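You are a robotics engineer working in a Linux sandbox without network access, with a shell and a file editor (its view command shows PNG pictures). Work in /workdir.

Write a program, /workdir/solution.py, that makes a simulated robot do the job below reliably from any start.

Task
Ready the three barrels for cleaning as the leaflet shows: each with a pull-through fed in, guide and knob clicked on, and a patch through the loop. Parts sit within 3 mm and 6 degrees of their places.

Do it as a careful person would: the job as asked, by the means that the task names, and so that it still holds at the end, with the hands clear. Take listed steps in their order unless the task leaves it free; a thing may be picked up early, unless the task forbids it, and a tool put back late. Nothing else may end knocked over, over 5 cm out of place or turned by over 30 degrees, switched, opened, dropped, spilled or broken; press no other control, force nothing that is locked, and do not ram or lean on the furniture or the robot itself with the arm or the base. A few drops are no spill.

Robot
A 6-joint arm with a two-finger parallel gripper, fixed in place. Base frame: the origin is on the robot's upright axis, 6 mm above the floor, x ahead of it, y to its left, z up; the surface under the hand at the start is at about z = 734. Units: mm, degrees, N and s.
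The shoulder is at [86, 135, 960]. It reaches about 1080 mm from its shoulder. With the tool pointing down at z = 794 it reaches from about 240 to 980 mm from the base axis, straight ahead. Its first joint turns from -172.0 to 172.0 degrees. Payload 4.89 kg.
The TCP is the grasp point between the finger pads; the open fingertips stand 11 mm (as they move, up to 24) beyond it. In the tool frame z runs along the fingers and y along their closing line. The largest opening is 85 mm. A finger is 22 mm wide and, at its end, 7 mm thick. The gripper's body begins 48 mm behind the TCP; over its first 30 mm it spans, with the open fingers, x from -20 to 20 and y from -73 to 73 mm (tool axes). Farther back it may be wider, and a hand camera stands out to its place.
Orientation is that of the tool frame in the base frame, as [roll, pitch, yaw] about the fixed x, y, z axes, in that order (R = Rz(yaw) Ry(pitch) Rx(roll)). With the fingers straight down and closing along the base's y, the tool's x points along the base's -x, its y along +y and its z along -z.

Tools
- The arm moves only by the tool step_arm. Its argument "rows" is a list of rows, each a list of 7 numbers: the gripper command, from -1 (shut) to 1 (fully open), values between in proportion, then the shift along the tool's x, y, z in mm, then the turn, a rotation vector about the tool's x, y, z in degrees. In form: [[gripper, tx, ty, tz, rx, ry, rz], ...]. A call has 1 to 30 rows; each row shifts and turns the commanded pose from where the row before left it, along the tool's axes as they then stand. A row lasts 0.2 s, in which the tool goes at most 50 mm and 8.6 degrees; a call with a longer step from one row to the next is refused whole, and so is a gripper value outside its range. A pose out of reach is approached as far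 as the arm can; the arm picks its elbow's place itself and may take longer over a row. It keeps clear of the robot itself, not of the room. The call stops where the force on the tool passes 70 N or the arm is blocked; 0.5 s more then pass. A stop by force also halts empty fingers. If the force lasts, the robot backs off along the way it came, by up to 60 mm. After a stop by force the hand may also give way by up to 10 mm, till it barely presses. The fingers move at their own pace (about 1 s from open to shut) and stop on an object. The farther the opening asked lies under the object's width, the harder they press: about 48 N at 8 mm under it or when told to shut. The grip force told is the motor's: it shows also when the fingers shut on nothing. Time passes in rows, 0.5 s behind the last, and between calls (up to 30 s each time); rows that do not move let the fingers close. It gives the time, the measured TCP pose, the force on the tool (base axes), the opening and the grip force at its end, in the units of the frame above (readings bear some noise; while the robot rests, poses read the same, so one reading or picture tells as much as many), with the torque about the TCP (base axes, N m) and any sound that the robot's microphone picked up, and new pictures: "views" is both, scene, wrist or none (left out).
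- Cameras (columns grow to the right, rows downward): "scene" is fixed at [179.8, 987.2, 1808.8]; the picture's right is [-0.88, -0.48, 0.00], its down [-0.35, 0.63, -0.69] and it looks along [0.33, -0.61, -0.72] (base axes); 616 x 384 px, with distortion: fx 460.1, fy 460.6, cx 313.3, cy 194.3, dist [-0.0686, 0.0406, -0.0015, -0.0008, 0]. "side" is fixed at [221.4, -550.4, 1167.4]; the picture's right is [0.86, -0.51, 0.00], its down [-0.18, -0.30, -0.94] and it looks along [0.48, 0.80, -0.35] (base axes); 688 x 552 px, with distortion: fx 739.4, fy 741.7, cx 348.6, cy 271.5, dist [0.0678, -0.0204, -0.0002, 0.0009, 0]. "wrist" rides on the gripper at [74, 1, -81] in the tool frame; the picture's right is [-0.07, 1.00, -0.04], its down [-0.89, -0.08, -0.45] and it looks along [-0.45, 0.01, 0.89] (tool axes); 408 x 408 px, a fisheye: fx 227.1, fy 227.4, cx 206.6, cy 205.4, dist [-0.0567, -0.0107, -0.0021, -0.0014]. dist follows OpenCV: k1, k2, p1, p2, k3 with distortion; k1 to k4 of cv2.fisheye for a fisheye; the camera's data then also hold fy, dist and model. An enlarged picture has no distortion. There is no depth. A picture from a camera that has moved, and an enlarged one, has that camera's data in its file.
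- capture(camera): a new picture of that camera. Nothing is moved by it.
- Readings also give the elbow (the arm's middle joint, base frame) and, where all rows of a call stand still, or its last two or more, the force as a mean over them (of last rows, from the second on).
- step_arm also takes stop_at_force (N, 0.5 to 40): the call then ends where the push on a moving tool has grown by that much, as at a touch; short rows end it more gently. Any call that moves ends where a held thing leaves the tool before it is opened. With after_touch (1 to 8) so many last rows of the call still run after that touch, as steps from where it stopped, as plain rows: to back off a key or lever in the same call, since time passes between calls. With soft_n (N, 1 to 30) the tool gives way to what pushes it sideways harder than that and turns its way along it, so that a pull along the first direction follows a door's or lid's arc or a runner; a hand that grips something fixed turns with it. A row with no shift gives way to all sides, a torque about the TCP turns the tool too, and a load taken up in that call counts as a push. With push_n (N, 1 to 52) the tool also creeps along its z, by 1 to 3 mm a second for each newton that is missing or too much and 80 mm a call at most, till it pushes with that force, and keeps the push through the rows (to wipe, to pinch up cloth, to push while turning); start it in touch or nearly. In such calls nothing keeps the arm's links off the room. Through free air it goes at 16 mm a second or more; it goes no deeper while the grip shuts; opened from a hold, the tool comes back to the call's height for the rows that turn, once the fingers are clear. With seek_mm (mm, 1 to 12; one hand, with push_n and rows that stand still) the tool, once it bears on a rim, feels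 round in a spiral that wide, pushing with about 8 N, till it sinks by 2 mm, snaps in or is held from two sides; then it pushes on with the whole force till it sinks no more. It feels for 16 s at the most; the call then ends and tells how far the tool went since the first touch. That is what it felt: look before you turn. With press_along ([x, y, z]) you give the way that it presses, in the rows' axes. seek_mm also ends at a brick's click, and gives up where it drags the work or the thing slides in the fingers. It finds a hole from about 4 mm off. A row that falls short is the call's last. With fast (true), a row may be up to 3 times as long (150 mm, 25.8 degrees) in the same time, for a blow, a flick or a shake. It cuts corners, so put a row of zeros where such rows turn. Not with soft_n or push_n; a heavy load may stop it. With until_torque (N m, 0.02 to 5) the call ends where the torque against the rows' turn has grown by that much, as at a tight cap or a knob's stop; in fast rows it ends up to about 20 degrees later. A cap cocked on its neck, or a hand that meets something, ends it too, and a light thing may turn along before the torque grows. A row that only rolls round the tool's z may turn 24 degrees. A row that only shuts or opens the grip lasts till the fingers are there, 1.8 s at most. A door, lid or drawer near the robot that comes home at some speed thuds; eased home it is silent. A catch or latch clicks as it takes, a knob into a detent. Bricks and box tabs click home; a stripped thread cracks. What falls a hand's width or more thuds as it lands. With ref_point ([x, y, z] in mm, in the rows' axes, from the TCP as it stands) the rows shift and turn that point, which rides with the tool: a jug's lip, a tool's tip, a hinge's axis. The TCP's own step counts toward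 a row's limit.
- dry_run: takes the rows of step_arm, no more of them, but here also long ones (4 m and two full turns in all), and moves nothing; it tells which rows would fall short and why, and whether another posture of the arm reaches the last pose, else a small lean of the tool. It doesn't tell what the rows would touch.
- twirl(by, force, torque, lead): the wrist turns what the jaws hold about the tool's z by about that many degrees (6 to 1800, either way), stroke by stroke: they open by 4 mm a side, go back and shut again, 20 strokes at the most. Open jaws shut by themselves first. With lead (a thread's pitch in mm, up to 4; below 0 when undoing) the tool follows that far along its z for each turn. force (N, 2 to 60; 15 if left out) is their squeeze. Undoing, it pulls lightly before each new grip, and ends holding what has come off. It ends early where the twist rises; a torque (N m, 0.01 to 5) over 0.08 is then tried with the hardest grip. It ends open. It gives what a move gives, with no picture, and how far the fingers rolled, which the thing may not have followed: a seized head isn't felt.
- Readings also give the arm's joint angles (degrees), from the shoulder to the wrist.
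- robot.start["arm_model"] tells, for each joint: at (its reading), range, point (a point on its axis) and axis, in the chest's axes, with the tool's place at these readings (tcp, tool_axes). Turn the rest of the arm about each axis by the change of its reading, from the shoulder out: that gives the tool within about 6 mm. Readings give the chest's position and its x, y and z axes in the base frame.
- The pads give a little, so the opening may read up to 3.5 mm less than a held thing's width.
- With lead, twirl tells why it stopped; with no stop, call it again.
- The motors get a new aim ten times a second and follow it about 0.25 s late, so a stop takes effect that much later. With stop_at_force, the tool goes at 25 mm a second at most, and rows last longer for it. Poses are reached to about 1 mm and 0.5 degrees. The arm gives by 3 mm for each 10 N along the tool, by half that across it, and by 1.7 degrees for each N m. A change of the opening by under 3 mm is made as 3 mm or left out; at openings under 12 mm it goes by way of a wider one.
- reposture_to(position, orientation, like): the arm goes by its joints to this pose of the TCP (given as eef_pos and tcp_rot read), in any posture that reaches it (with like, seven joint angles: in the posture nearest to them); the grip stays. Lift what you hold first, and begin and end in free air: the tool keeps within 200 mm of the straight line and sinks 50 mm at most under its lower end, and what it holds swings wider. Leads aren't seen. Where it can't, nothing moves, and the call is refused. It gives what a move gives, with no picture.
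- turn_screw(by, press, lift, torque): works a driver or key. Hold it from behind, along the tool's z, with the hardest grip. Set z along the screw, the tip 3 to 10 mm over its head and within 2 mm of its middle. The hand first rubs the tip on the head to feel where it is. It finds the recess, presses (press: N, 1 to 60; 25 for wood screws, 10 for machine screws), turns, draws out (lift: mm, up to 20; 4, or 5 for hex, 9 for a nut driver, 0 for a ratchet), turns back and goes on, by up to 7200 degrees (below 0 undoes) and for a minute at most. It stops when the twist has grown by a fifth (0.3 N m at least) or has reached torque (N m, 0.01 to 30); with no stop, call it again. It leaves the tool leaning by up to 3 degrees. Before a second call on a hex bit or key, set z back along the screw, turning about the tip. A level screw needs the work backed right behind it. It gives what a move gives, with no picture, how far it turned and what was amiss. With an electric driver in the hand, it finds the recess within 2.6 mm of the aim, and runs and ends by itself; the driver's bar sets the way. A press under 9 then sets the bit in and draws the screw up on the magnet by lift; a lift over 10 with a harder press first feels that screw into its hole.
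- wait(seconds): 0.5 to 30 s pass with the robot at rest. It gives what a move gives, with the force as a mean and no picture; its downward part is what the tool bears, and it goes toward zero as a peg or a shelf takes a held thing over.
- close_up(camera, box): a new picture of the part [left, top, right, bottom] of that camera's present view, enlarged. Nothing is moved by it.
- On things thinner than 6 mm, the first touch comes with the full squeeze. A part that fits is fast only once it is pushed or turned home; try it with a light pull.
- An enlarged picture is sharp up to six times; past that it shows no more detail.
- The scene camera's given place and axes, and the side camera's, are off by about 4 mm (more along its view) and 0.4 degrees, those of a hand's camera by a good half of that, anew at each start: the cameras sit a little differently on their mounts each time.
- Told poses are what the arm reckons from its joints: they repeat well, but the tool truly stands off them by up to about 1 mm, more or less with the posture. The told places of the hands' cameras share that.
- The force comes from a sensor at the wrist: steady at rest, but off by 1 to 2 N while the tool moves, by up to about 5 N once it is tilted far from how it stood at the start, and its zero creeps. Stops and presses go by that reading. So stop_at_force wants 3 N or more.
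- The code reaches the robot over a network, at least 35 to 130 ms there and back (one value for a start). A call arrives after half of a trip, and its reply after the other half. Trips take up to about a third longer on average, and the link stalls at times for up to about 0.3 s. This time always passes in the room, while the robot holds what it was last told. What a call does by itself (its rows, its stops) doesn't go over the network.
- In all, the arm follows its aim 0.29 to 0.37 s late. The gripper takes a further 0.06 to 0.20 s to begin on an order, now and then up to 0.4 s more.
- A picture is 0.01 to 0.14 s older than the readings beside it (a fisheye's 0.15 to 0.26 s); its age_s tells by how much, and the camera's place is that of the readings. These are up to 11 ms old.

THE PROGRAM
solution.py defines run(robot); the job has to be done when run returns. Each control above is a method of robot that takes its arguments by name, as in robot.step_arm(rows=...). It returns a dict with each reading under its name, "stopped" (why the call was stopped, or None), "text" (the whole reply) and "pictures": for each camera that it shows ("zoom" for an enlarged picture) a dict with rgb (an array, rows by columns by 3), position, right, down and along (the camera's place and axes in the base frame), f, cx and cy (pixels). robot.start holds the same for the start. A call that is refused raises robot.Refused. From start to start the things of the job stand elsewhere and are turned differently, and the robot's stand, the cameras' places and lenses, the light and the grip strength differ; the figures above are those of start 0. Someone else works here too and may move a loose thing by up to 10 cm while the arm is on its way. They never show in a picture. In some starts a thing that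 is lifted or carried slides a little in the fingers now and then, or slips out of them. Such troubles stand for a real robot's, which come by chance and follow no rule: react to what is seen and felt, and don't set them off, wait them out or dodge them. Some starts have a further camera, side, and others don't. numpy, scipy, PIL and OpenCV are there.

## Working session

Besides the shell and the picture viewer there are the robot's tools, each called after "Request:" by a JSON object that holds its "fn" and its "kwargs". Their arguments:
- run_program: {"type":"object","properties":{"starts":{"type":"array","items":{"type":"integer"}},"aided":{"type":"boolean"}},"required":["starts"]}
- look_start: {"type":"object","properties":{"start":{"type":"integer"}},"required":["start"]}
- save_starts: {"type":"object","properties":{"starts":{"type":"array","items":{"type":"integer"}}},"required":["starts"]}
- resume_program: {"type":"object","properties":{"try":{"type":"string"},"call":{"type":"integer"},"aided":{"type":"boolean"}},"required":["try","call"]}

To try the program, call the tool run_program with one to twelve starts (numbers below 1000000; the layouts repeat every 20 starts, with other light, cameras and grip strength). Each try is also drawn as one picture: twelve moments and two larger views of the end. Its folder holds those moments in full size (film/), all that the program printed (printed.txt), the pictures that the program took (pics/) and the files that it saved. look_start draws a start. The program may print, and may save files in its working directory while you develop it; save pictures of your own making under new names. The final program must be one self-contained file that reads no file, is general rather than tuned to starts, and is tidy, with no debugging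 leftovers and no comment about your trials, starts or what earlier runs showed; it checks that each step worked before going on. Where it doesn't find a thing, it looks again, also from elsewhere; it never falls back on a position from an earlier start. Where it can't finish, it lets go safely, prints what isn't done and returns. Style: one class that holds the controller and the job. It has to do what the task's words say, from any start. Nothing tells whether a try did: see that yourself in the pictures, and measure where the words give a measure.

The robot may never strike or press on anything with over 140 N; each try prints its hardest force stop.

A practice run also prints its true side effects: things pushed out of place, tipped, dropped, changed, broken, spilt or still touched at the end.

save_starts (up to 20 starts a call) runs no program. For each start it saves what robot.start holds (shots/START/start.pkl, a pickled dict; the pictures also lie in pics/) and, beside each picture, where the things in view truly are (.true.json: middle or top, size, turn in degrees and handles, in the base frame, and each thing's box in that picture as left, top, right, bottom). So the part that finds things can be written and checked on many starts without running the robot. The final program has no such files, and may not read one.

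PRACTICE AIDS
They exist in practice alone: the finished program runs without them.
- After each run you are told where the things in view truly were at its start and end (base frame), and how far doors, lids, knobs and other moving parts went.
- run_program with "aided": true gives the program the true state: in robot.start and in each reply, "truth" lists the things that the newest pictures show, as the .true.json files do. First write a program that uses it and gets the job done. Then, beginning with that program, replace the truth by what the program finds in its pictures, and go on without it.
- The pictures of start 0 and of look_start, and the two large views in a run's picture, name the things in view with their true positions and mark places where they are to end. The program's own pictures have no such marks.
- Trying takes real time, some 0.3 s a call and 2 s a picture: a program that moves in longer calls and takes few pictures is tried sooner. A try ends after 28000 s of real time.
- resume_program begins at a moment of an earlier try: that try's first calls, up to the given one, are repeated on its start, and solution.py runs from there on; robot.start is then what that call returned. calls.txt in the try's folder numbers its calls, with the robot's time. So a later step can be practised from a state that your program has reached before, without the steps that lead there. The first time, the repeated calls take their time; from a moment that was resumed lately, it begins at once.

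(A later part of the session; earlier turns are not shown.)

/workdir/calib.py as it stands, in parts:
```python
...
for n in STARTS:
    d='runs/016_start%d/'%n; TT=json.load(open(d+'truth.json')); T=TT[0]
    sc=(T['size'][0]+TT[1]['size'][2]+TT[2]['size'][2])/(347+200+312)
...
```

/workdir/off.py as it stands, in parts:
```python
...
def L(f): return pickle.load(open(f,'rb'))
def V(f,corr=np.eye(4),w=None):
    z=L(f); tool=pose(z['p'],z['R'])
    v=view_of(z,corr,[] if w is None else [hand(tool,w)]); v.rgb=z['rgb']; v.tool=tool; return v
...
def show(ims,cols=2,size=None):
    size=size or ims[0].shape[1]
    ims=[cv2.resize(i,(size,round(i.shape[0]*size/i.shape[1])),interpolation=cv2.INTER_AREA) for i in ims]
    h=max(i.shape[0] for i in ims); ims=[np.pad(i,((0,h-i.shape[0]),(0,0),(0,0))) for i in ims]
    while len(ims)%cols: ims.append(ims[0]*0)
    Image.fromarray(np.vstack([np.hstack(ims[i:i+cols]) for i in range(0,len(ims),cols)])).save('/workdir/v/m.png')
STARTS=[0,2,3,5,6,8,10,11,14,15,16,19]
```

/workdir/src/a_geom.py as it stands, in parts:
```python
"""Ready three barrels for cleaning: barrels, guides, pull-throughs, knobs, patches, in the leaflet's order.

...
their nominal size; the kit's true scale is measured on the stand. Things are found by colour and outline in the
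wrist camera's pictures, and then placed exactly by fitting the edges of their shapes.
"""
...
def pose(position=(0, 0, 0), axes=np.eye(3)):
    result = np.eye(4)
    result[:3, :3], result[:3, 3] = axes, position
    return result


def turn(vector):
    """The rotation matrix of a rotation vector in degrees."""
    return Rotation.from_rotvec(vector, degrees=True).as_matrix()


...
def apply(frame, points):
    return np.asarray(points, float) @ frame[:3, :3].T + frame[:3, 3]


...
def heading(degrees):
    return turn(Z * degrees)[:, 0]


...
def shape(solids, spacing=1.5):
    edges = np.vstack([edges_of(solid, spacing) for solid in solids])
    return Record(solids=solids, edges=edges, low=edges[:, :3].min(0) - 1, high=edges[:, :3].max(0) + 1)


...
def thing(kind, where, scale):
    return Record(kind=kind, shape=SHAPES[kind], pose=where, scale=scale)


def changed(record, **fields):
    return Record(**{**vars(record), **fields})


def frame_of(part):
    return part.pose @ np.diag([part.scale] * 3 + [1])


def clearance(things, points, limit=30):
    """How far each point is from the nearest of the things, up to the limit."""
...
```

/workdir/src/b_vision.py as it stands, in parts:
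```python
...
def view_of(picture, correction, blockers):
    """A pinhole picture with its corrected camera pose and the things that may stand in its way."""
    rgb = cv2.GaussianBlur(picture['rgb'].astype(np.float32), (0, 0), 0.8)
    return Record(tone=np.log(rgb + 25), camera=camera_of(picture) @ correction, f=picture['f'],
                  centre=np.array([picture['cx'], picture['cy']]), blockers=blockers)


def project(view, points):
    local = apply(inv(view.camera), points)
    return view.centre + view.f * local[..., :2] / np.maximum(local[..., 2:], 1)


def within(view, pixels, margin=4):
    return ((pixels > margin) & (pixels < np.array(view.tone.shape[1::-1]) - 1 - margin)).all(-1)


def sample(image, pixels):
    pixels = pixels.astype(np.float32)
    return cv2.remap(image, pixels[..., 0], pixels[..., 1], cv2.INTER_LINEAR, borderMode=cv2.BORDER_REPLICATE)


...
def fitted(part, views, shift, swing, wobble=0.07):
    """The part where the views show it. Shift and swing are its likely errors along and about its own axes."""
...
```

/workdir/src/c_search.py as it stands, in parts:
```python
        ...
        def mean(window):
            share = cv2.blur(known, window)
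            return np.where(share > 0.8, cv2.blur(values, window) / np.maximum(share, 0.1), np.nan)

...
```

View /workdir/v/m.png

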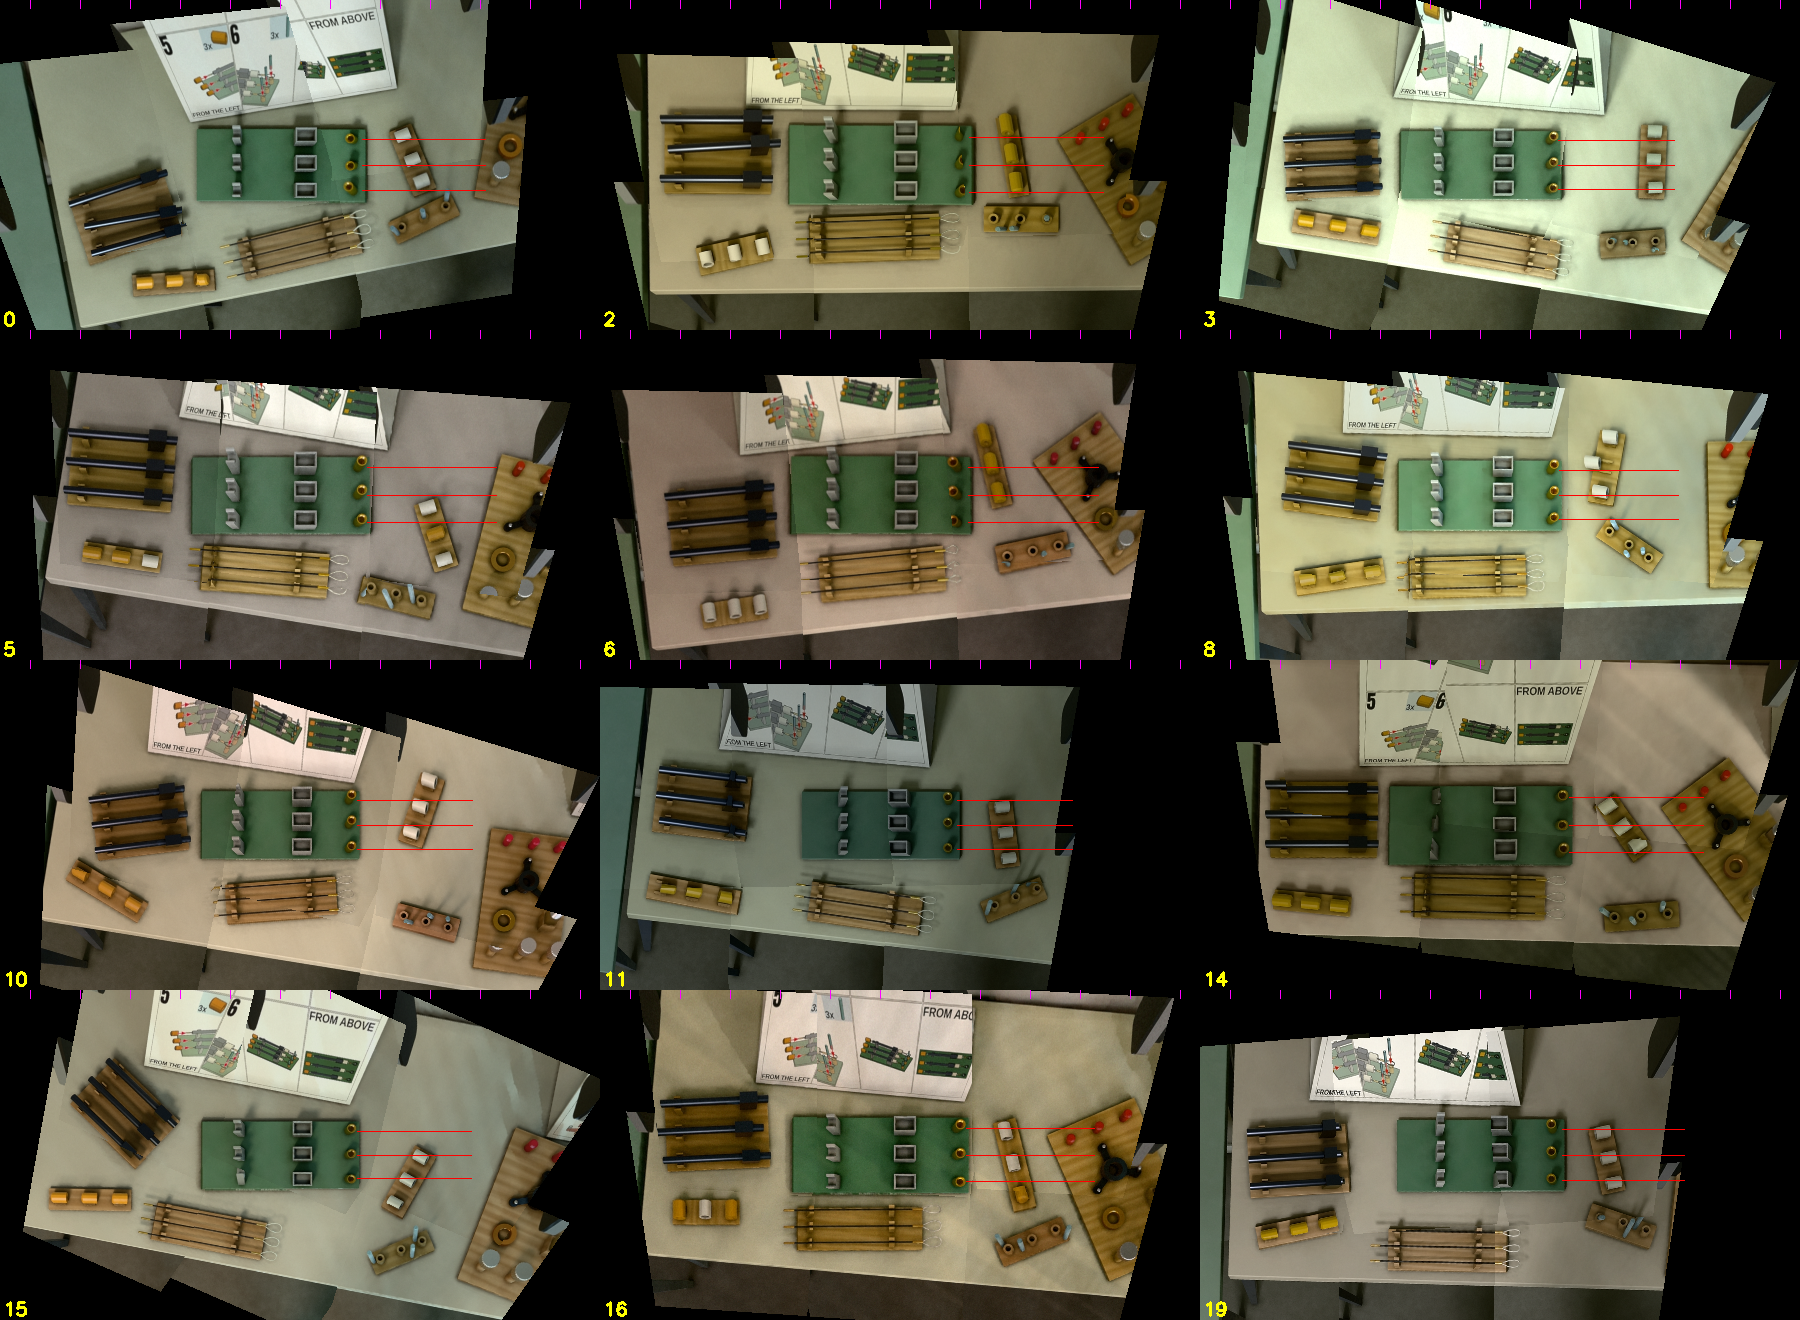

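```bash
cd /workdir && cat > t.py <<'EOF'
from off import *
cal=L('cal.pkl'); ims=[]
for n,c in ((14,(480,20)),):
    C,SP,sc=cal[n]; d='runs/016_start%d/'%n
    vs=[V(d+'sv%d.pkl'%i,C) for i in (0,5)]
    for h in (10,20,30,40,50,60,70,80):
        xs,ys=np.meshgrid(np.arange(c[0]-100,c[0]+100,.5),np.arange(c[1]+100,c[1]-100,-.5)); P=apply(SP,np.dstack([xs,ys,xs*0+h]))
        out=np.clip(np.mean([sample(v.rgb,project(v,P)) for v in vs],0)*1.8,0,255).astype(np.uint8); cv2.putText(out,str(h),(3,20),0,.6,(255,255,0),2); ims.append(out)
for n in (2,6,14,16):
    s=L('shots/%d/start.pkl'%n); p=s['pictures'].get('side',s['pictures']['scene']); C,SP,sc=cal[n]
    v=view_of(p,np.eye(4),[]); u=project(v,apply(SP,(480,-20,30))); k=300 if 'side' in s['pictures'] else 100
    ims.append(cv2.resize(cv2.getRectSubPix(p['rgb'],(k,k),tuple(map(float,u))),(400,400),interpolation=cv2.INTER_CUBIC))
show(ims,4)
EOF
python3 t.py
```

```text
(no output)
```

View /workdir/v/m.png

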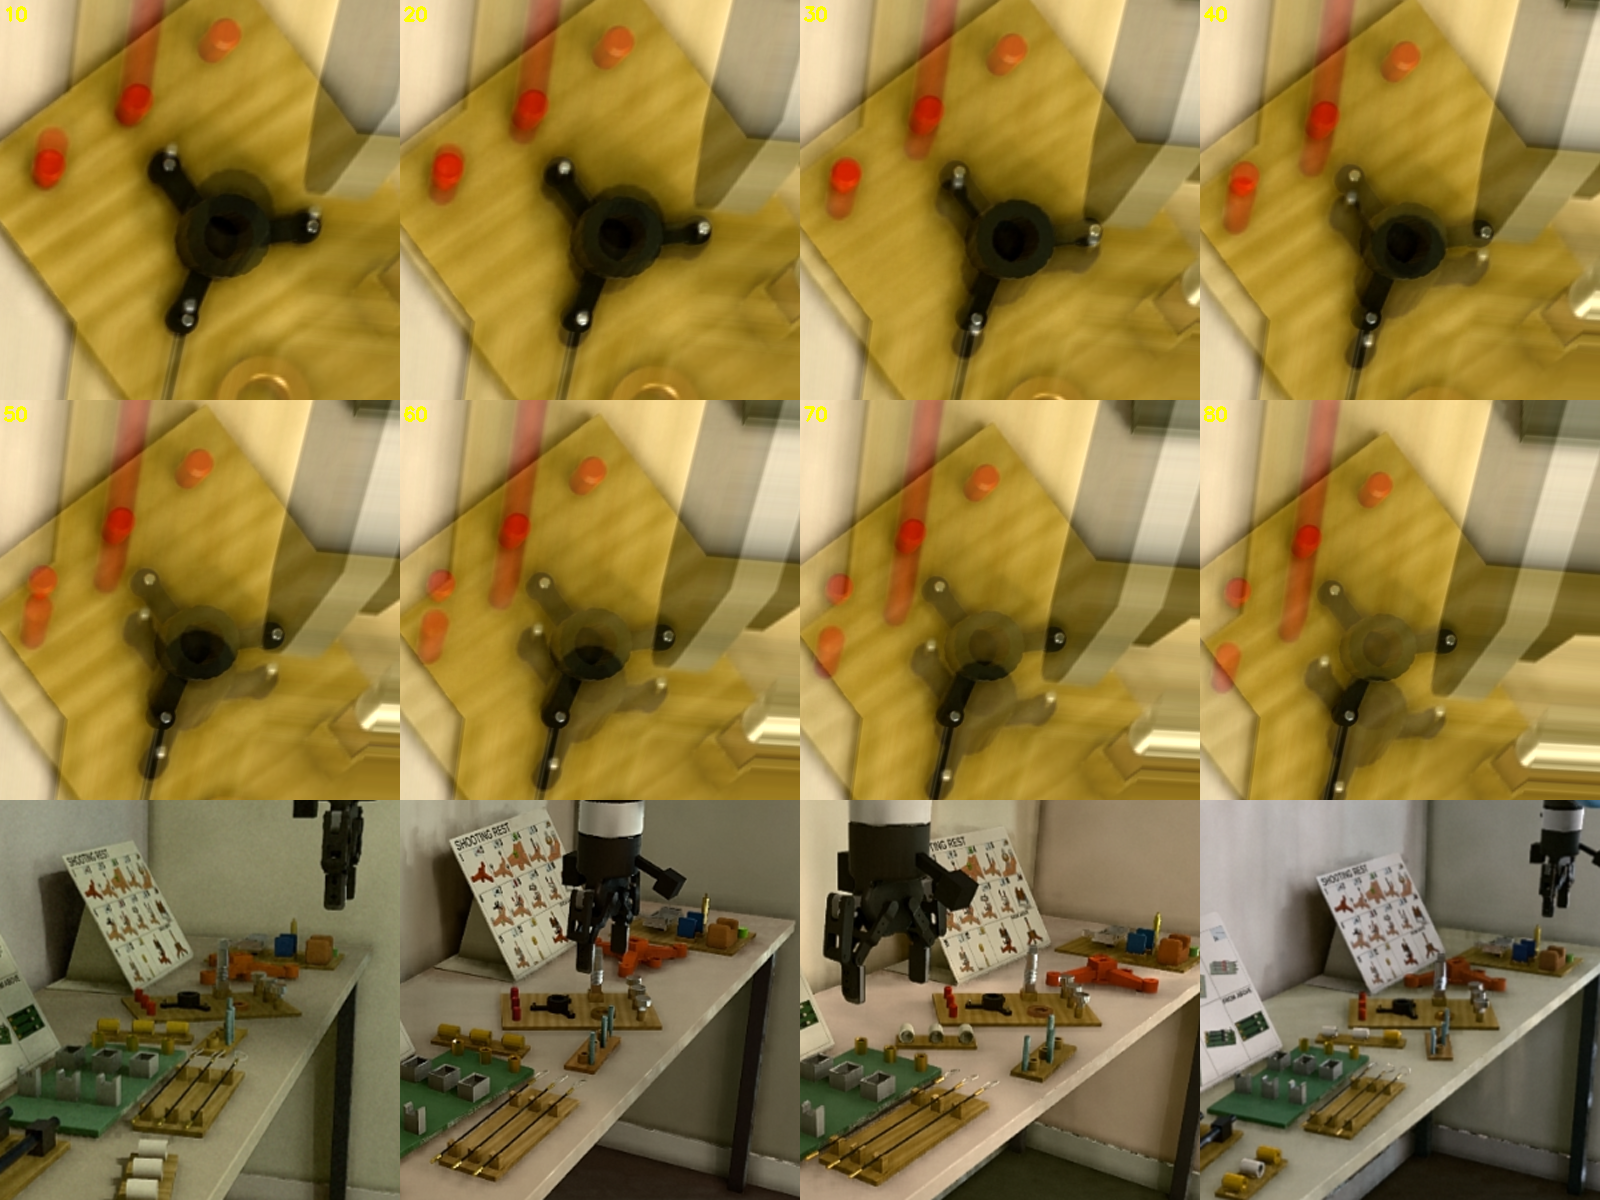

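```bash
cd /workdir && cat > src/c_search.py <<'EOF'


# ---------------------------------------------------------------- searching

# For each kind: what makes it stand out, its length and width from above, and its height over the table.
LOOKS = {
    'stand': (lambda r, g, b: np.clip(np.log(g / r), 0, 0.5), 346, 146, 12),
    'barrel': (lambda r, g, b: -np.log(r), 200, 14, 29),
    'guide': (lambda r, g, b: np.log(np.minimum(r, b)), 31, 22, 20),
    'pull-through': (lambda r, g, b: -np.log(r), 236, 4, 23),
    'knob': (lambda r, g, b: np.log(np.maximum(np.minimum(r, 1.5 * g) - b, 50)), 35, 22, 20),
    'patch': (lambda r, g, b: np.clip(np.log(b / np.maximum(r, 0.88 * g)) - 0.04, 0, 0.15), 14, 14, 40),
}
CELL = 1.5


def plan_view(views, low, high, height):
    """The views laid out on a level plane, each place from the most nearly overhead view; NaN where none shows it."""
    x, y = np.meshgrid(np.arange(low[0], high[0], CELL), np.arange(low[1], high[1], CELL))
    points = np.dstack([x, y, np.full(x.shape, height)])
    tone, nearest = np.full(points.shape, np.nan, np.float32), np.full(x.shape, np.inf)
    for view in views:
        pixels, distance = project(view, points), norm(points - view.camera[:3, 3], axis=2)
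        better = within(view, pixels, 1) & (distance < nearest)
        tone[better], nearest[better] = sample(view.tone, pixels)[better], distance[better]
    return tone


def bars(image, length, width):
    """For each cell: how well a bar of that size (in cells) stands out there from all its sides, and its heading."""
    rows, columns = image.shape
    length, width, rim = int(length) | 1, int(width) | 1, int(np.clip(width / 4, 3, 7)) | 1
    best, headings = np.zeros_like(image), np.zeros_like(image)
    for degrees in np.arange(0, 180, np.clip(30 * max(width, 7) / length, 1, 10)):
        rotation = turn(Z * -degrees)[:2, :2]
        size = np.abs(rotation) @ (columns, rows)
        warp = np.column_stack([rotation, (size - rotation @ (columns, rows)) / 2])
        level = cv2.warpAffine(image, warp, size.astype(int), borderValue=np.nan)
        unseen = np.isnan(level)
        inside = cv2.blur(np.where(unseen, np.float32(-50), level), (length, width))
        level[unseen] = 50
        side, end = cv2.blur(level, (length, rim)), cv2.blur(level, (max(rim, length // 12) | 1, width))
        beside, beyond = (width + rim) // 2, (length + max(rim, length // 12)) // 2 + 1
        sides = inside - np.maximum(np.roll(side, beside, 0), np.roll(side, -beside, 0))
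        ends = inside - np.maximum(np.roll(end, beyond, 1), np.roll(end, -beyond, 1))
        score = np.sqrt(np.maximum(sides, 0) * np.clip(ends, 0, 2 * np.maximum(sides, 0)))
        score = cv2.warpAffine(score, warp, (columns, rows), flags=cv2.WARP_INVERSE_MAP | cv2.INTER_LINEAR)
        headings[score > best] = degrees
        best = np.maximum(best, score)
    return best, headings


def search(kind, views, white, low, high, table, scale, count=8):
    """Rough poses of what looks like that kind between the corners low and high, the likeliest first."""
    feature, length, width, height = LOOKS[kind]
    colours = np.exp(plan_view(views, low, high, table + height) - white).astype(np.float32)
    score, headings = bars(feature(*np.moveaxis(colours, 2, 0)), length * scale / CELL, width * scale / CELL)
    found = []
    while len(found) < count and score.max() > 0:
        row, column = np.unravel_index(score.argmax(), score.shape)
        where = pose((low[0] + column * CELL, low[1] + row * CELL, table + height), turn(Z * headings[row, column]))
        found.append(changed(thing(kind, where, scale), score=score.max()))
        outline = ((float(column), float(row)), (1.8 * length / CELL, (width + 18) / CELL), float(headings[row, column]))
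        cv2.fillConvexPoly(score, cv2.boxPoints(outline).astype(np.int32), 0)
    return found
EOF
cat > t.py <<'EOF'
from off import *
cal=L('cal.pkl'); ims=[]
NAMES={'stand':'cleaning stand','barrel':'pistol barrel','guide':'bore guide','pull-through':'pull-through','knob':'pull knob','patch':'rolled patch'}
for n in STARTS:
    C,SP,sc=cal[n]; d='runs/016_start%d/'%n; TT=json.load(open(d+'truth.json')); st=thing('stand',SP,sc)
    v=V(d+'st1.pkl',C); P=[(46.5+x,l+y,36) for l in LANES for x in range(-18,19,3) for y in (-13,13)]
    white=np.median(sample(v.tone,project(v,apply(frame_of(st),P))[None])[0],0); white-=white.mean()
    vs=[V(d+'sv%d.pkl'%i,C) for i in range(6)]; t0=time.time()
    for k in NAMES:
        F=search(k,vs,white*(k!='stand'),(420,-290),(1040,720),SP[2,3] if k!='stand' else 740,sc if k!='stand' else 1,3 if k=='stand' else 12); out=''; c=0
        for f in F:
            l=apply(inv(SP),f.pose[:3,3])
            if k!='stand' and ((abs(l[0])<175*sc and abs(l[1])<75) or (-270<l[0]<220 and l[1]>85)): continue
            e=min(norm((t['centre']-f.pose[:3,3])[:2]) for t in TT if t['name']==NAMES[k]); c+=1
            if c<6: out+=' %.2f(%s)'%(f.score,'%d'%e if e<30 else 'x%d,%d'%tuple(l[:2]))
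        print(n,k[:6],out,end=' |' if k in('stand','guide','knob') else '\n')
print(time.time()-t0)
EOF
python3 t.py
```

```text
0 stand  0.23(4) 0.08(x111,84) 0.05(x-7,-99) |0 barrel  0.72(x-485,87) 0.60(4) 0.52(8) 0.48(x-209,-217) 0.43(10)
0 guide  0.83(2) 0.80(1) 0.79(2) 0.43(x442,86) 0.28(x437,-14) |0 pull-t  0.62(x-299,-151) 0.60(x-295,-104) 0.57(x-315,-42) 0.41(x-439,-162) 0.37(15)
0 knob  0.78(0) 0.77(0) 0.75(2) 0.29(x455,19) 0.27(x450,43) |0 patch  0.08(1) 0.07(0) 0.07(2) 0.06(x-253,-141) 0.06(x-243,-28)
2 stand  0.13(5) 0.09(x-16,-94) 0.08(x120,-94) |2 barrel  0.46(10) 0.39(9) 0.35(10) 0.32(x-459,-144) 0.28(10)
2 guide  0.83(1) 0.78(2) 0.67(4) 0.62(x526,-136) 0.41(x526,-66) |2 pull-t  0.52(12) 0.49(x-314,87) 0.40(15) 0.39(x-305,-27) 0.36(x-292,36)
2 knob  0.53(3) 0.49(3) 0.44(2) 0.25(x501,-80) 0.21(x-412,-50) |2 patch  0.08(x-231,69) 0.07(x-233,-40) 0.07(x-217,26) 0.06(x-399,-40) 0.06(x-296,69)
3 stand  0.19(6) 0.04(x153,-88) 0.03(x-109,-79) |3 barrel  0.68(2) 0.59(1) 0.49(x-395,212) 0.48(x170,10) 0.47(0)
3 guide  0.72(2) 0.72(1) 0.51(4) 0.44(x-408,262) 0.39(x-413,229) |3 pull-t  0.69(x-307,-44) 0.63(x-297,5) 0.60(x-318,54) 0.44(15) 0.44(11)
3 knob  0.78(1) 0.73(0) 0.67(2) 0.25(x-368,-67) 0.20(x-52,-132) |3 patch  0.06(x-218,49) 0.06(x-278,0) 0.06(x-266,-46) 0.06(x-292,-47) 0.06(x-269,47)
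5 stand  0.14(2) 0.08(x-13,-81) 0.06(x107,-95) |5 barrel  0.42(11) 0.38(x188,-23) 0.34(15) 0.34(13) 0.26(x-320,-101)
5 guide  0.85(1) 0.76(1) 0.75(1) 0.47(x-422,33) 0.46(x414,-194) |5 pull-t  0.47(x-309,112) 0.45(19) 0.44(19) 0.40(22) 0.39(15)
5 knob  0.45(0) 0.43(1) 0.42(1) 0.20(x-406,-13) 0.19(x75,-194) |5 patch  0.07(9) 0.06(6) 0.06(x-227,36) 0.06(x-348,-6) 0.06(x-386,-3)
6 stand  0.15(2) 0.08(x-14,-97) 0.07(x116,-99) |6 barrel  0.60(3) 0.49(7) 0.44(11) 0.42(x-184,-1) 0.36(x-469,-225)
6 guide  0.56(0) 0.54(1) 0.35(1) 0.30(x486,-94) 0.27(x-201,-59) |6 pull-t  0.64(x-312,-107) 0.62(x-331,-52) 0.53(x-343,2) 0.47(15) 0.46(14)
6 knob  0.51(0) 0.46(2) 0.16(x-110,-144) 0.13(x108,-123) 0.12(x350,-113) |6 patch  0.07(x-230,0) 0.07(x-224,-53) 0.07(2) 0.07(x-402,-122) 0.07(x-283,-112)
8 stand  0.21(6) 0.06(x103,-91) 0.06(x-25,-102) |8 barrel  0.47(5) 0.44(7) 0.43(7) 0.42(x-444,-135) 0.26(14)
8 guide  0.73(1) 0.45(2) 0.35(x-278,28) 0.34(3) 0.32(x-241,30) |8 pull-t  0.53(x-297,75) 0.53(x-276,83) 0.52(x-309,26) 0.49(x-315,-13) 0.48(x-304,-139)
8 knob  0.39(x-205,47) 0.35(x-124,-142) 0.35(x-211,-3) 0.34(x-221,-47) 0.32(x-374,-27) |8 patch  0.08(1) 0.07(2) 0.06(1) 0.06(x-205,60) 0.05(x-233,-31)
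10 stand  0.18(12) 0.05(x104,-90) 0.05(x-114,-76) |10 barrel  0.47(2) 0.44(5) 0.42(1) 0.29(x-335,-122) 0.22(x423,-141)
10 guide  0.76(1) 0.67(2) 0.61(x590,27) 0.44(1) 0.37(x428,-250) |10 pull-t  0.57(x-284,-38) 0.53(11) 0.53(x-276,60) 0.49(x-295,9) 0.48(17)
10 knob  0.50(2) 0.47(1) 0.46(1) 0.20(x-97,-134) 0.19(x241,-200) |10 patch  0.07(2) 0.07(x-258,4) 0.07(1) 0.07(x-250,-42) 0.07(x-252,52)
11 stand  0.21(11) 0.06(x119,-90) 0.05(x-116,-77) |11 barrel  0.61(x-473,166) 0.49(9) 0.45(6) 0.41(9) 0.37(x-501,-43)
11 guide  0.89(1) 0.86(1) 0.85(1) 0.33(x-397,-124) |11 pull-t  0.60(x-355,-114) 0.57(x-341,86) 0.52(x-367,-1) 0.50(x-345,48) 0.46(x-474,150)
11 knob  0.56(1) 0.52(1) 0.47(2) 0.12(x-439,-9) 0.11(x62,-159) |11 patch  0.07(x-421,-2) 0.07(x-385,-7) 0.07(x-354,-12) 0.07(x-333,-15) 0.07(x-356,37)
14 stand  0.12(3) 0.09(x131,85) 0.06(x-15,83) |14 barrel  0.56(7) 0.51(8) 0.42(11) 0.24(x-306,-139) 0.21(x460,-51)
14 guide  0.81(1) 0.80(1) 0.59(0) 0.41(x-425,-12) 0.29(x301,-191) |14 pull-t  0.51(14) 0.51(13) 0.48(21) 0.42(x-299,-36) 0.40(x-288,18)
14 knob  0.46(3) 0.41(1) 0.38(3) 0.13(x-402,-59) 0.12(x-123,-164) |14 patch  0.08(2) 0.08(2) 0.07(x-221,-47) 0.07(1) 0.07(x-219,9)
15 stand  0.21(4) 0.05(x-110,77) 0.03(x-11,206) |15 barrel  0.81(1) 0.72(2) 0.64(4) 0.39(x-368,-72) 0.15(22)
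15 guide  0.77(1) 0.76(0) 0.64(1) 0.26(x568,87) |15 pull-t  0.38(13) 0.38(15) 0.37(x-347,56) 0.34(9) 0.31(x-317,93)
15 knob  0.65(1) 0.63(1) 0.60(2) 0.22(x451,-172) 0.20(x428,-153) |15 patch  0.10(x513,-162) 0.09(x470,-93) 0.07(1) 0.07(2) 0.07(0)
16 stand  0.22(3) 0.11(x-11,87) 0.09(x134,69) |16 barrel  0.55(3) 0.43(4) 0.38(13) 0.31(x411,-171) 0.29(x187,-18)
16 guide  1.18(0) 0.86(1) 0.78(1) 0.48(x-436,68) 0.34(x281,-181) |16 pull-t  0.57(x-318,-3) 0.52(18) 0.51(17) 0.47(x-306,107) 0.40(x-320,51)
16 knob  0.54(1) 0.43(0) 0.40(0) 0.30(x-239,78) 0.23(x-236,25) |16 patch  0.08(1) 0.07(3) 0.07(x-424,37) 0.07(2) 0.07(x-414,-14)
19 stand  0.26(4) 0.07(x115,-84) 0.05(x-113,-81) |19 barrel  0.46(3) 0.41(6) 0.40(6) 0.38(x-501,91) 0.35(x-508,-98)
19 guide  0.78(1) 0.78(1) 0.74(0) 0.43(x-337,-132) 0.40(x-393,-142) |19 pull-t  0.58(x-360,38) 0.57(19) 0.54(19) 0.54(x-360,-3) 0.53(19)
19 knob  0.80(1) 0.78(1) 0.77(2) 0.13(x39,-176) 0.09(x37,-219) |19 patch  0.07(x-331,-12) 0.07(x-353,35) 0.07(x-447,-69) 0.07(x-404,-66) 0.07(x-332,37)
2.6366915702819824
```

```bash
cd /workdir && python3 - <<'EOF'
s=open('src/c_search.py').read()
s=s[:s.index("def search(")]+'''def search(kind, views, white, low, high, table, scale, taken):
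    """Rough poses of what looks like that kind between the corners low and high, the likeliest first.

    taken(points) tells which places are accounted for already.
    """
    feature, length, width, height = LOOKS[kind]
    x, y = np.meshgrid(np.arange(low[0], high[0], CELL), np.arange(low[1], high[1], CELL))
    points = np.dstack([x, y, np.full(x.shape, table + height)])
    colours = np.exp(plan_view(views, points) - white).astype(np.float32)
    score, headings = bars(feature(*np.moveaxis(colours, 2, 0)), length * scale / CELL, width * scale / CELL)
    score[score > 0] *= ~taken(points[score > 0])
    least = 0.4 * score.max()
    while score.max() > least:
        cell = np.unravel_index(score.argmax(), score.shape)
        axes = UPRIGHT if kind == 'patch' else turn(Z * headings[cell])
        yield changed(thing(kind, pose(points[cell], axes), scale), score=score.max())
        spent = (np.array(cell[::-1], float), (1.7 * length / CELL, (width + 20) / CELL), float(headings[cell]))
        cv2.fillConvexPoly(score, cv2.boxPoints(spent).astype(np.int32), 0)


def either_way(part, about=0):
    """The part as it is and end for end; the point about on its axis comes to lie where its middle was."""
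    return [changed(part, pose=part.pose @ pose(axes=turn(Z * degrees)) @ pose(-X * about)) for degrees in (0, 180)]


def showing(views, part):
    axis = apply(frame_of(part), np.linspace(part.shape.low * X, part.shape.high * X, 5))
    return [view for view in views if within(view, project(view, axis), 10).sum() >= 2]
'''
s=s.replace('''def plan_view(views, low, high, height):
    """The views laid out on a level plane, each place from the most nearly overhead view; NaN where none shows it."""
    x, y = np.meshgrid(np.arange(low[0], high[0], CELL), np.arange(low[1], high[1], CELL))
    points = np.dstack([x, y, np.full(x.shape, height)])
    tone, nearest = np.full(points.shape, np.nan, np.float32), np.full(x.shape, np.inf)
''','''def plan_view(views, points):
    """The tone at each of a grid of points, from the nearest view; NaN where none shows it."""
    tone, nearest = np.full(points.shape, np.nan, np.float32), np.full(points.shape[:2], np.inf)
''')
s=s.replace("'barrel': (lambda r, g, b: -np.log(r),","'barrel': (lambda r, g, b: -np.log(cv2.morphologyEx(r, cv2.MORPH_OPEN, np.ones((4, 4)))),")
s=s.replace("np.sqrt(np.maximum(sides, 0) * np.clip(ends, 0, 2 * np.maximum(sides, 0)))","np.cbrt(np.maximum(sides, 0) ** 2 * np.maximum(ends, 0))").replace("np.ones((4, 4))","np.ones((5, 5))")
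open('src/c_search.py','w').write(s)
EOF
cat > t.py <<'EOF'
from off import *
cal=L('cal.pkl'); ims=[]
NAMES={'barrel':'pistol barrel','pull-through':'pull-through','guide':'bore guide','knob':'pull knob','patch':'rolled patch'}
for n in STARTS:
    C,SP,sc=cal[n]; d='runs/016_start%d/'%n; TT=json.load(open(d+'truth.json')); st=thing('stand',SP,sc)
    v=V(d+'st1.pkl',C); P=[(46.5+x,l+y,36) for l in LANES for x in range(-18,19,3) for y in (-13,13)]
    white=np.median(sample(v.tone,project(v,apply(frame_of(st),P))[None])[0],0); white-=white.mean()
    vs=[V(d+'sv%d.pkl'%i,C,85) for i in range(6)]; t0=time.time(); known=[st]
    def taken(p):
        l=apply(inv(SP),p); return (clearance(known,p,20)<13)|((l[:,0]>-270)&(l[:,0]<220)&(l[:,1]>85))
    for k in NAMES:
        out=''; R=[]
        for f,_ in zip(search(k,vs,white,(420,-290),(1040,720),SP[2,3],sc,taken),range(5)):
            sh={'barrel':(5,1.5,1.5),'pull-through':(5,1,1),'patch':(2,3,3)}.get(k,(2,1.5,1.5)); sw={'barrel':(1,.2,1.5),'pull-through':(0,.2,.6),'patch':(0,2,2)}.get(k,(0,1,8))
            G=[fitted(g,showing(vs,g),sh,sw) for g in either_way(f,-18*sc*(k=='pull-through'))[:2 if k in('barrel','pull-through') else 1]]; g=max(G,key=lambda g:g.match); R.append(g)
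            e=min(norm(t['centre']-g.pose[:3,3]+Z*5*(k=='barrel')) for t in TT if t['name']==NAMES[k])
            out+=' %.2f/%s(%s)'%(f.score,','.join('%d'%(100*g.match) for g in G),'%d'%e if e<30 else 'x')
        known+=sorted(R,key=lambda g:-g.match*g.score)[:3]
        print(n,k[:4],out,end=' |' if k in('barrel','guide','knob') else '\n')
print(time.time()-t0)
EOF
python3 t.py
```

```text
0 barr  0.77/46,47(x) 0.55/37,57(2) 0.53/44,52(2) 0.45/29,17(x) 0.44/40,59(2) |0 pull  0.58/28,29(x) 0.41/41,42(x) 0.36/56,67(1) 0.32/24,27(x) 0.32/57,59(1)
0 guid  0.83/74(0) 0.82/73(1) 0.81/75(0) 0.40/32(x) |0 knob  0.78/30(1) 0.76/48(0) 0.73/32(0) |0 patc  0.08/40(5) 0.07/49(7) 0.07/45(6) 0.07/12(x) 0.06/21(x)
2 barr  0.42/38,67(3) 0.31/38,73(3) 0.31/30,31(x) 0.30/16,26(x) 0.27/43,67(3) |2 pull  0.49/20,22(22) 0.40/57,60(2) 0.37/29,25(x) 0.29/53,60(3) 0.29/18,25(x)
2 guid  0.83/65(1) 0.80/68(1) 0.66/66(1) 0.61/32(x) 0.41/22(x) |2 knob  0.53/24(2) 0.50/26(3) 0.45/29(4) 0.24/21(x) |2 patc  0.06/35(1) 0.05/41(1) 0.04/55(2) 0.03/19(x)
3 barr  0.74/40,55(2) 0.72/43,63(2) 0.67/36,69(2) 0.64/50,50(x) 0.49/48,54(x) |3 pull  0.43/64,56(x) 0.42/29,30(x) 0.40/14,15(20) 0.38/61,60(x) 0.38/62,61(x)
3 guid  0.71/67(2) 0.70/75(3) 0.46/75(3) 0.41/33(x) 0.39/0(x) |3 knob  0.76/17(1) 0.71/32(1) 0.65/35(1) |3 patc  0.05/58(x) 0.05/44(8) 0.05/46(7) 0.04/51(8) 0.04/0(x)
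5 barr  0.44/38,67(2) 0.34/36,76(0) 0.33/24,24(x) 0.28/33,74(2) 0.28/19,26(x) |5 pull  0.46/52,64(2) 0.45/57,67(2) 0.39/51,66(2) 0.37/21,27(24) 0.25/23,25(x)
5 guid  0.83/72(0) 0.76/87(0) 0.70/79(0) 0.50/36(x) 0.48/32(x) |5 knob  0.44/25(0) 0.43/30(0) 0.43/35(0) |5 patc  0.07/58(6) 0.06/56(6) 0.05/43(9) 0.05/56(9) 0.05/53(11)
6 barr  0.64/38,48(3) 0.64/40,59(2) 0.62/38,63(2) 0.40/37,40(x) 0.34/26,29(x) |6 pull  0.45/57,56(x) 0.43/24,20(18) 0.35/60,57(x) 0.30/34,36(x) 0.26/32,27(x)
6 guid  0.60/51(1) 0.56/49(1) 0.33/46(1) 0.29/36(x) 0.26/21(x) |6 knob  0.51/14(1) 0.46/14(1) |6 patc  0.07/27(3) 0.06/44(4) 0.04/59(3) 0.03/42(17)
8 barr  0.55/38,83(1) 0.50/40,65(0) 0.48/40,74(0) 0.37/46,49(x) 0.29/28,28(x) |8 pull  0.45/22,26(20) 0.45/19,30(x) 0.39/52,62(0) 0.37/33,24(x) 0.34/57,68(0)
8 guid  0.71/57(2) 0.45/61(3) 0.36/56(3) 0.33/41(x) 0.32/48(x) |8 knob  0.33/17(x) 0.30/24(x) 0.28/22(x) 0.27/17(x) 0.23/17(x) |8 patc  0.08/77(8) 0.07/66(7) 0.06/77(8) 0.05/46(x) 0.04/47(x)
10 barr  0.65/35,67(2) 0.59/37,64(2) 0.57/37,49(3) 0.46/27,28(x) |10 pull  0.48/31,32(21) 0.46/57,61(1) 0.44/54,56(1) 0.27/17,20(x) 0.25/17,13(x)
10 guid  0.75/50(1) 0.66/46(x) 0.65/54(1) 0.42/51(1) 0.38/23(x) |10 knob  0.49/28(2) 0.46/29(2) 0.45/31(2) 0.20/25(x) |10 patc  0.07/53(7) 0.07/60(7) 0.06/45(x) 0.05/62(8) 0.03/29(x)
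11 barr  0.62/50,49(x) 0.51/44,58(0) 0.51/41,62(0) 0.50/37,72(0) 0.36/44,29(x) |11 pull  0.54/30,33(x) 0.54/35,23(x) 0.43/55,67(1) 0.43/55,65(1) 0.42/56,67(1)
11 guid  0.87/64(2) 0.84/64(2) 0.82/59(2) 0.38/43(x) |11 knob  0.54/30(1) 0.52/43(2) 0.45/47(3) |11 patc  0.08/8(x) 0.08/5(x) 0.07/8(x) 0.07/9(x) 0.07/34(x)
14 barr  0.55/40,75(2) 0.53/43,70(2) 0.48/38,71(2) 0.28/26,27(x) 0.27/12,13(x) |14 pull  0.49/49,60(3) 0.48/49,61(2) 0.44/50,64(3)
14 guid  0.86/67(0) 0.75/62(0) 0.57/61(1) 0.55/23(x) |14 knob  0.43/20(3) 0.40/42(1) 0.38/36(1) |14 patc  0.08/67(3) 0.08/74(3) 0.07/90(3)
15 barr  0.68/36,50(1) 0.67/35,63(3) 0.52/35,63(2) 0.40/23,33(x) |15 pull  0.37/58,70(1) 0.37/60,72(0) 0.32/61,70(0) 0.29/29,27(x) 0.19/26,23(x)
15 guid  0.78/52(0) 0.78/57(1) 0.63/48(1) |15 knob  0.62/43(3) 0.61/24(4) 0.60/39(3) |15 patc  0.10/25(x) 0.09/35(x) 0.07/60(7) 0.07/57(7) 0.07/78(7)
16 barr  0.72/36,53(2) 0.51/36,67(2) 0.51/35,61(2) 0.29/22,18(x) |16 pull  0.50/51,56(2) 0.49/52,60(2) 0.29/28,33(x) 0.28/51,57(2) 0.22/34,38(x)
16 guid  1.14/64(0) 0.87/59(1) 0.84/54(0) 0.46/20(x) |16 knob  0.58/24(1) 0.45/17(2) 0.41/32(0) 0.28/23(x) |16 patc  0.07/75(3) 0.07/51(6) 0.07/44(3) 0.05/24(x) 0.04/28(x)
19 barr  0.56/46,69(2) 0.56/41,76(2) 0.56/43,61(2) 0.36/52,49(x) 0.35/50,48(x) |19 pull  0.53/60,63(2) 0.51/63,66(2) 0.49/63,61(x) 0.40/18,20(x) 0.39/52,51(x)
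19 guid  0.79/65(1) 0.79/65(1) 0.75/64(1) 0.41/12(x) 0.38/15(x) |19 knob  0.81/32(2) 0.78/36(0) 0.75/36(1) |19 patc  0.06/57(9) 0.06/54(10) 0.05/49(7) 0.05/69(8)
4.388447523117065/workdir/src/c_search.py:8: RuntimeWarning: invalid value encountered in log
  'barrel': (lambda r, g, b: -np.log(cv2.morphologyEx(r, cv2.MORPH_OPEN, np.ones((5, 5)))), 200, 14, 29),
```

```bash
cd /workdir && cp t.py det.py && cat > t.py <<'EOF'
from off import *
cal=L('cal.pkl'); ims=[]
for n,k in ((8,'knob'),(11,'patch'),(3,'pull-through'),(19,'barrel')):
    C,SP,sc=cal[n]; d='runs/016_start%d/'%n; st=thing('stand',SP,sc)
    v=V(d+'st1.pkl',C); P=[(46.5+x,l+y,36) for l in LANES for x in range(-18,19,3) for y in (-13,13)]
    white=np.median(sample(v.tone,project(v,apply(frame_of(st),P))[None])[0],0); white-=white.mean()
    vs=[V(d+'sv%d.pkl'%i,C,85) for i in range(6)]
    y,x=np.meshgrid(np.arange(720,-290,-CELL),np.arange(1000,480,-CELL)); f,l,w,h=LOOKS[k]
    col=np.exp(plan_view(vs,np.dstack([x,y,x*0+SP[2,3]+h]))-white).astype(np.float32); F=f(*np.moveaxis(col,2,0)); s,_=bars(F,l*sc/CELL,w*sc/CELL)
    g=lambda a:np.dstack([np.nan_to_num((a-np.nanmin(a))/(np.nanmax(a)-np.nanmin(a))*255).astype(np.uint8)]*3)
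    ims+=[np.clip(np.nan_to_num(col-25),0,255).astype(np.uint8),g(np.clip(F,-6,6)),g(s)]
show(ims,3)
EOF
python3 t.py
```

```text
/workdir/src/c_search.py:8: RuntimeWarning: invalid value encountered in log
  'barrel': (lambda r, g, b: -np.log(cv2.morphologyEx(r, cv2.MORPH_OPEN, np.ones((5, 5)))), 200, 14, 29),
```

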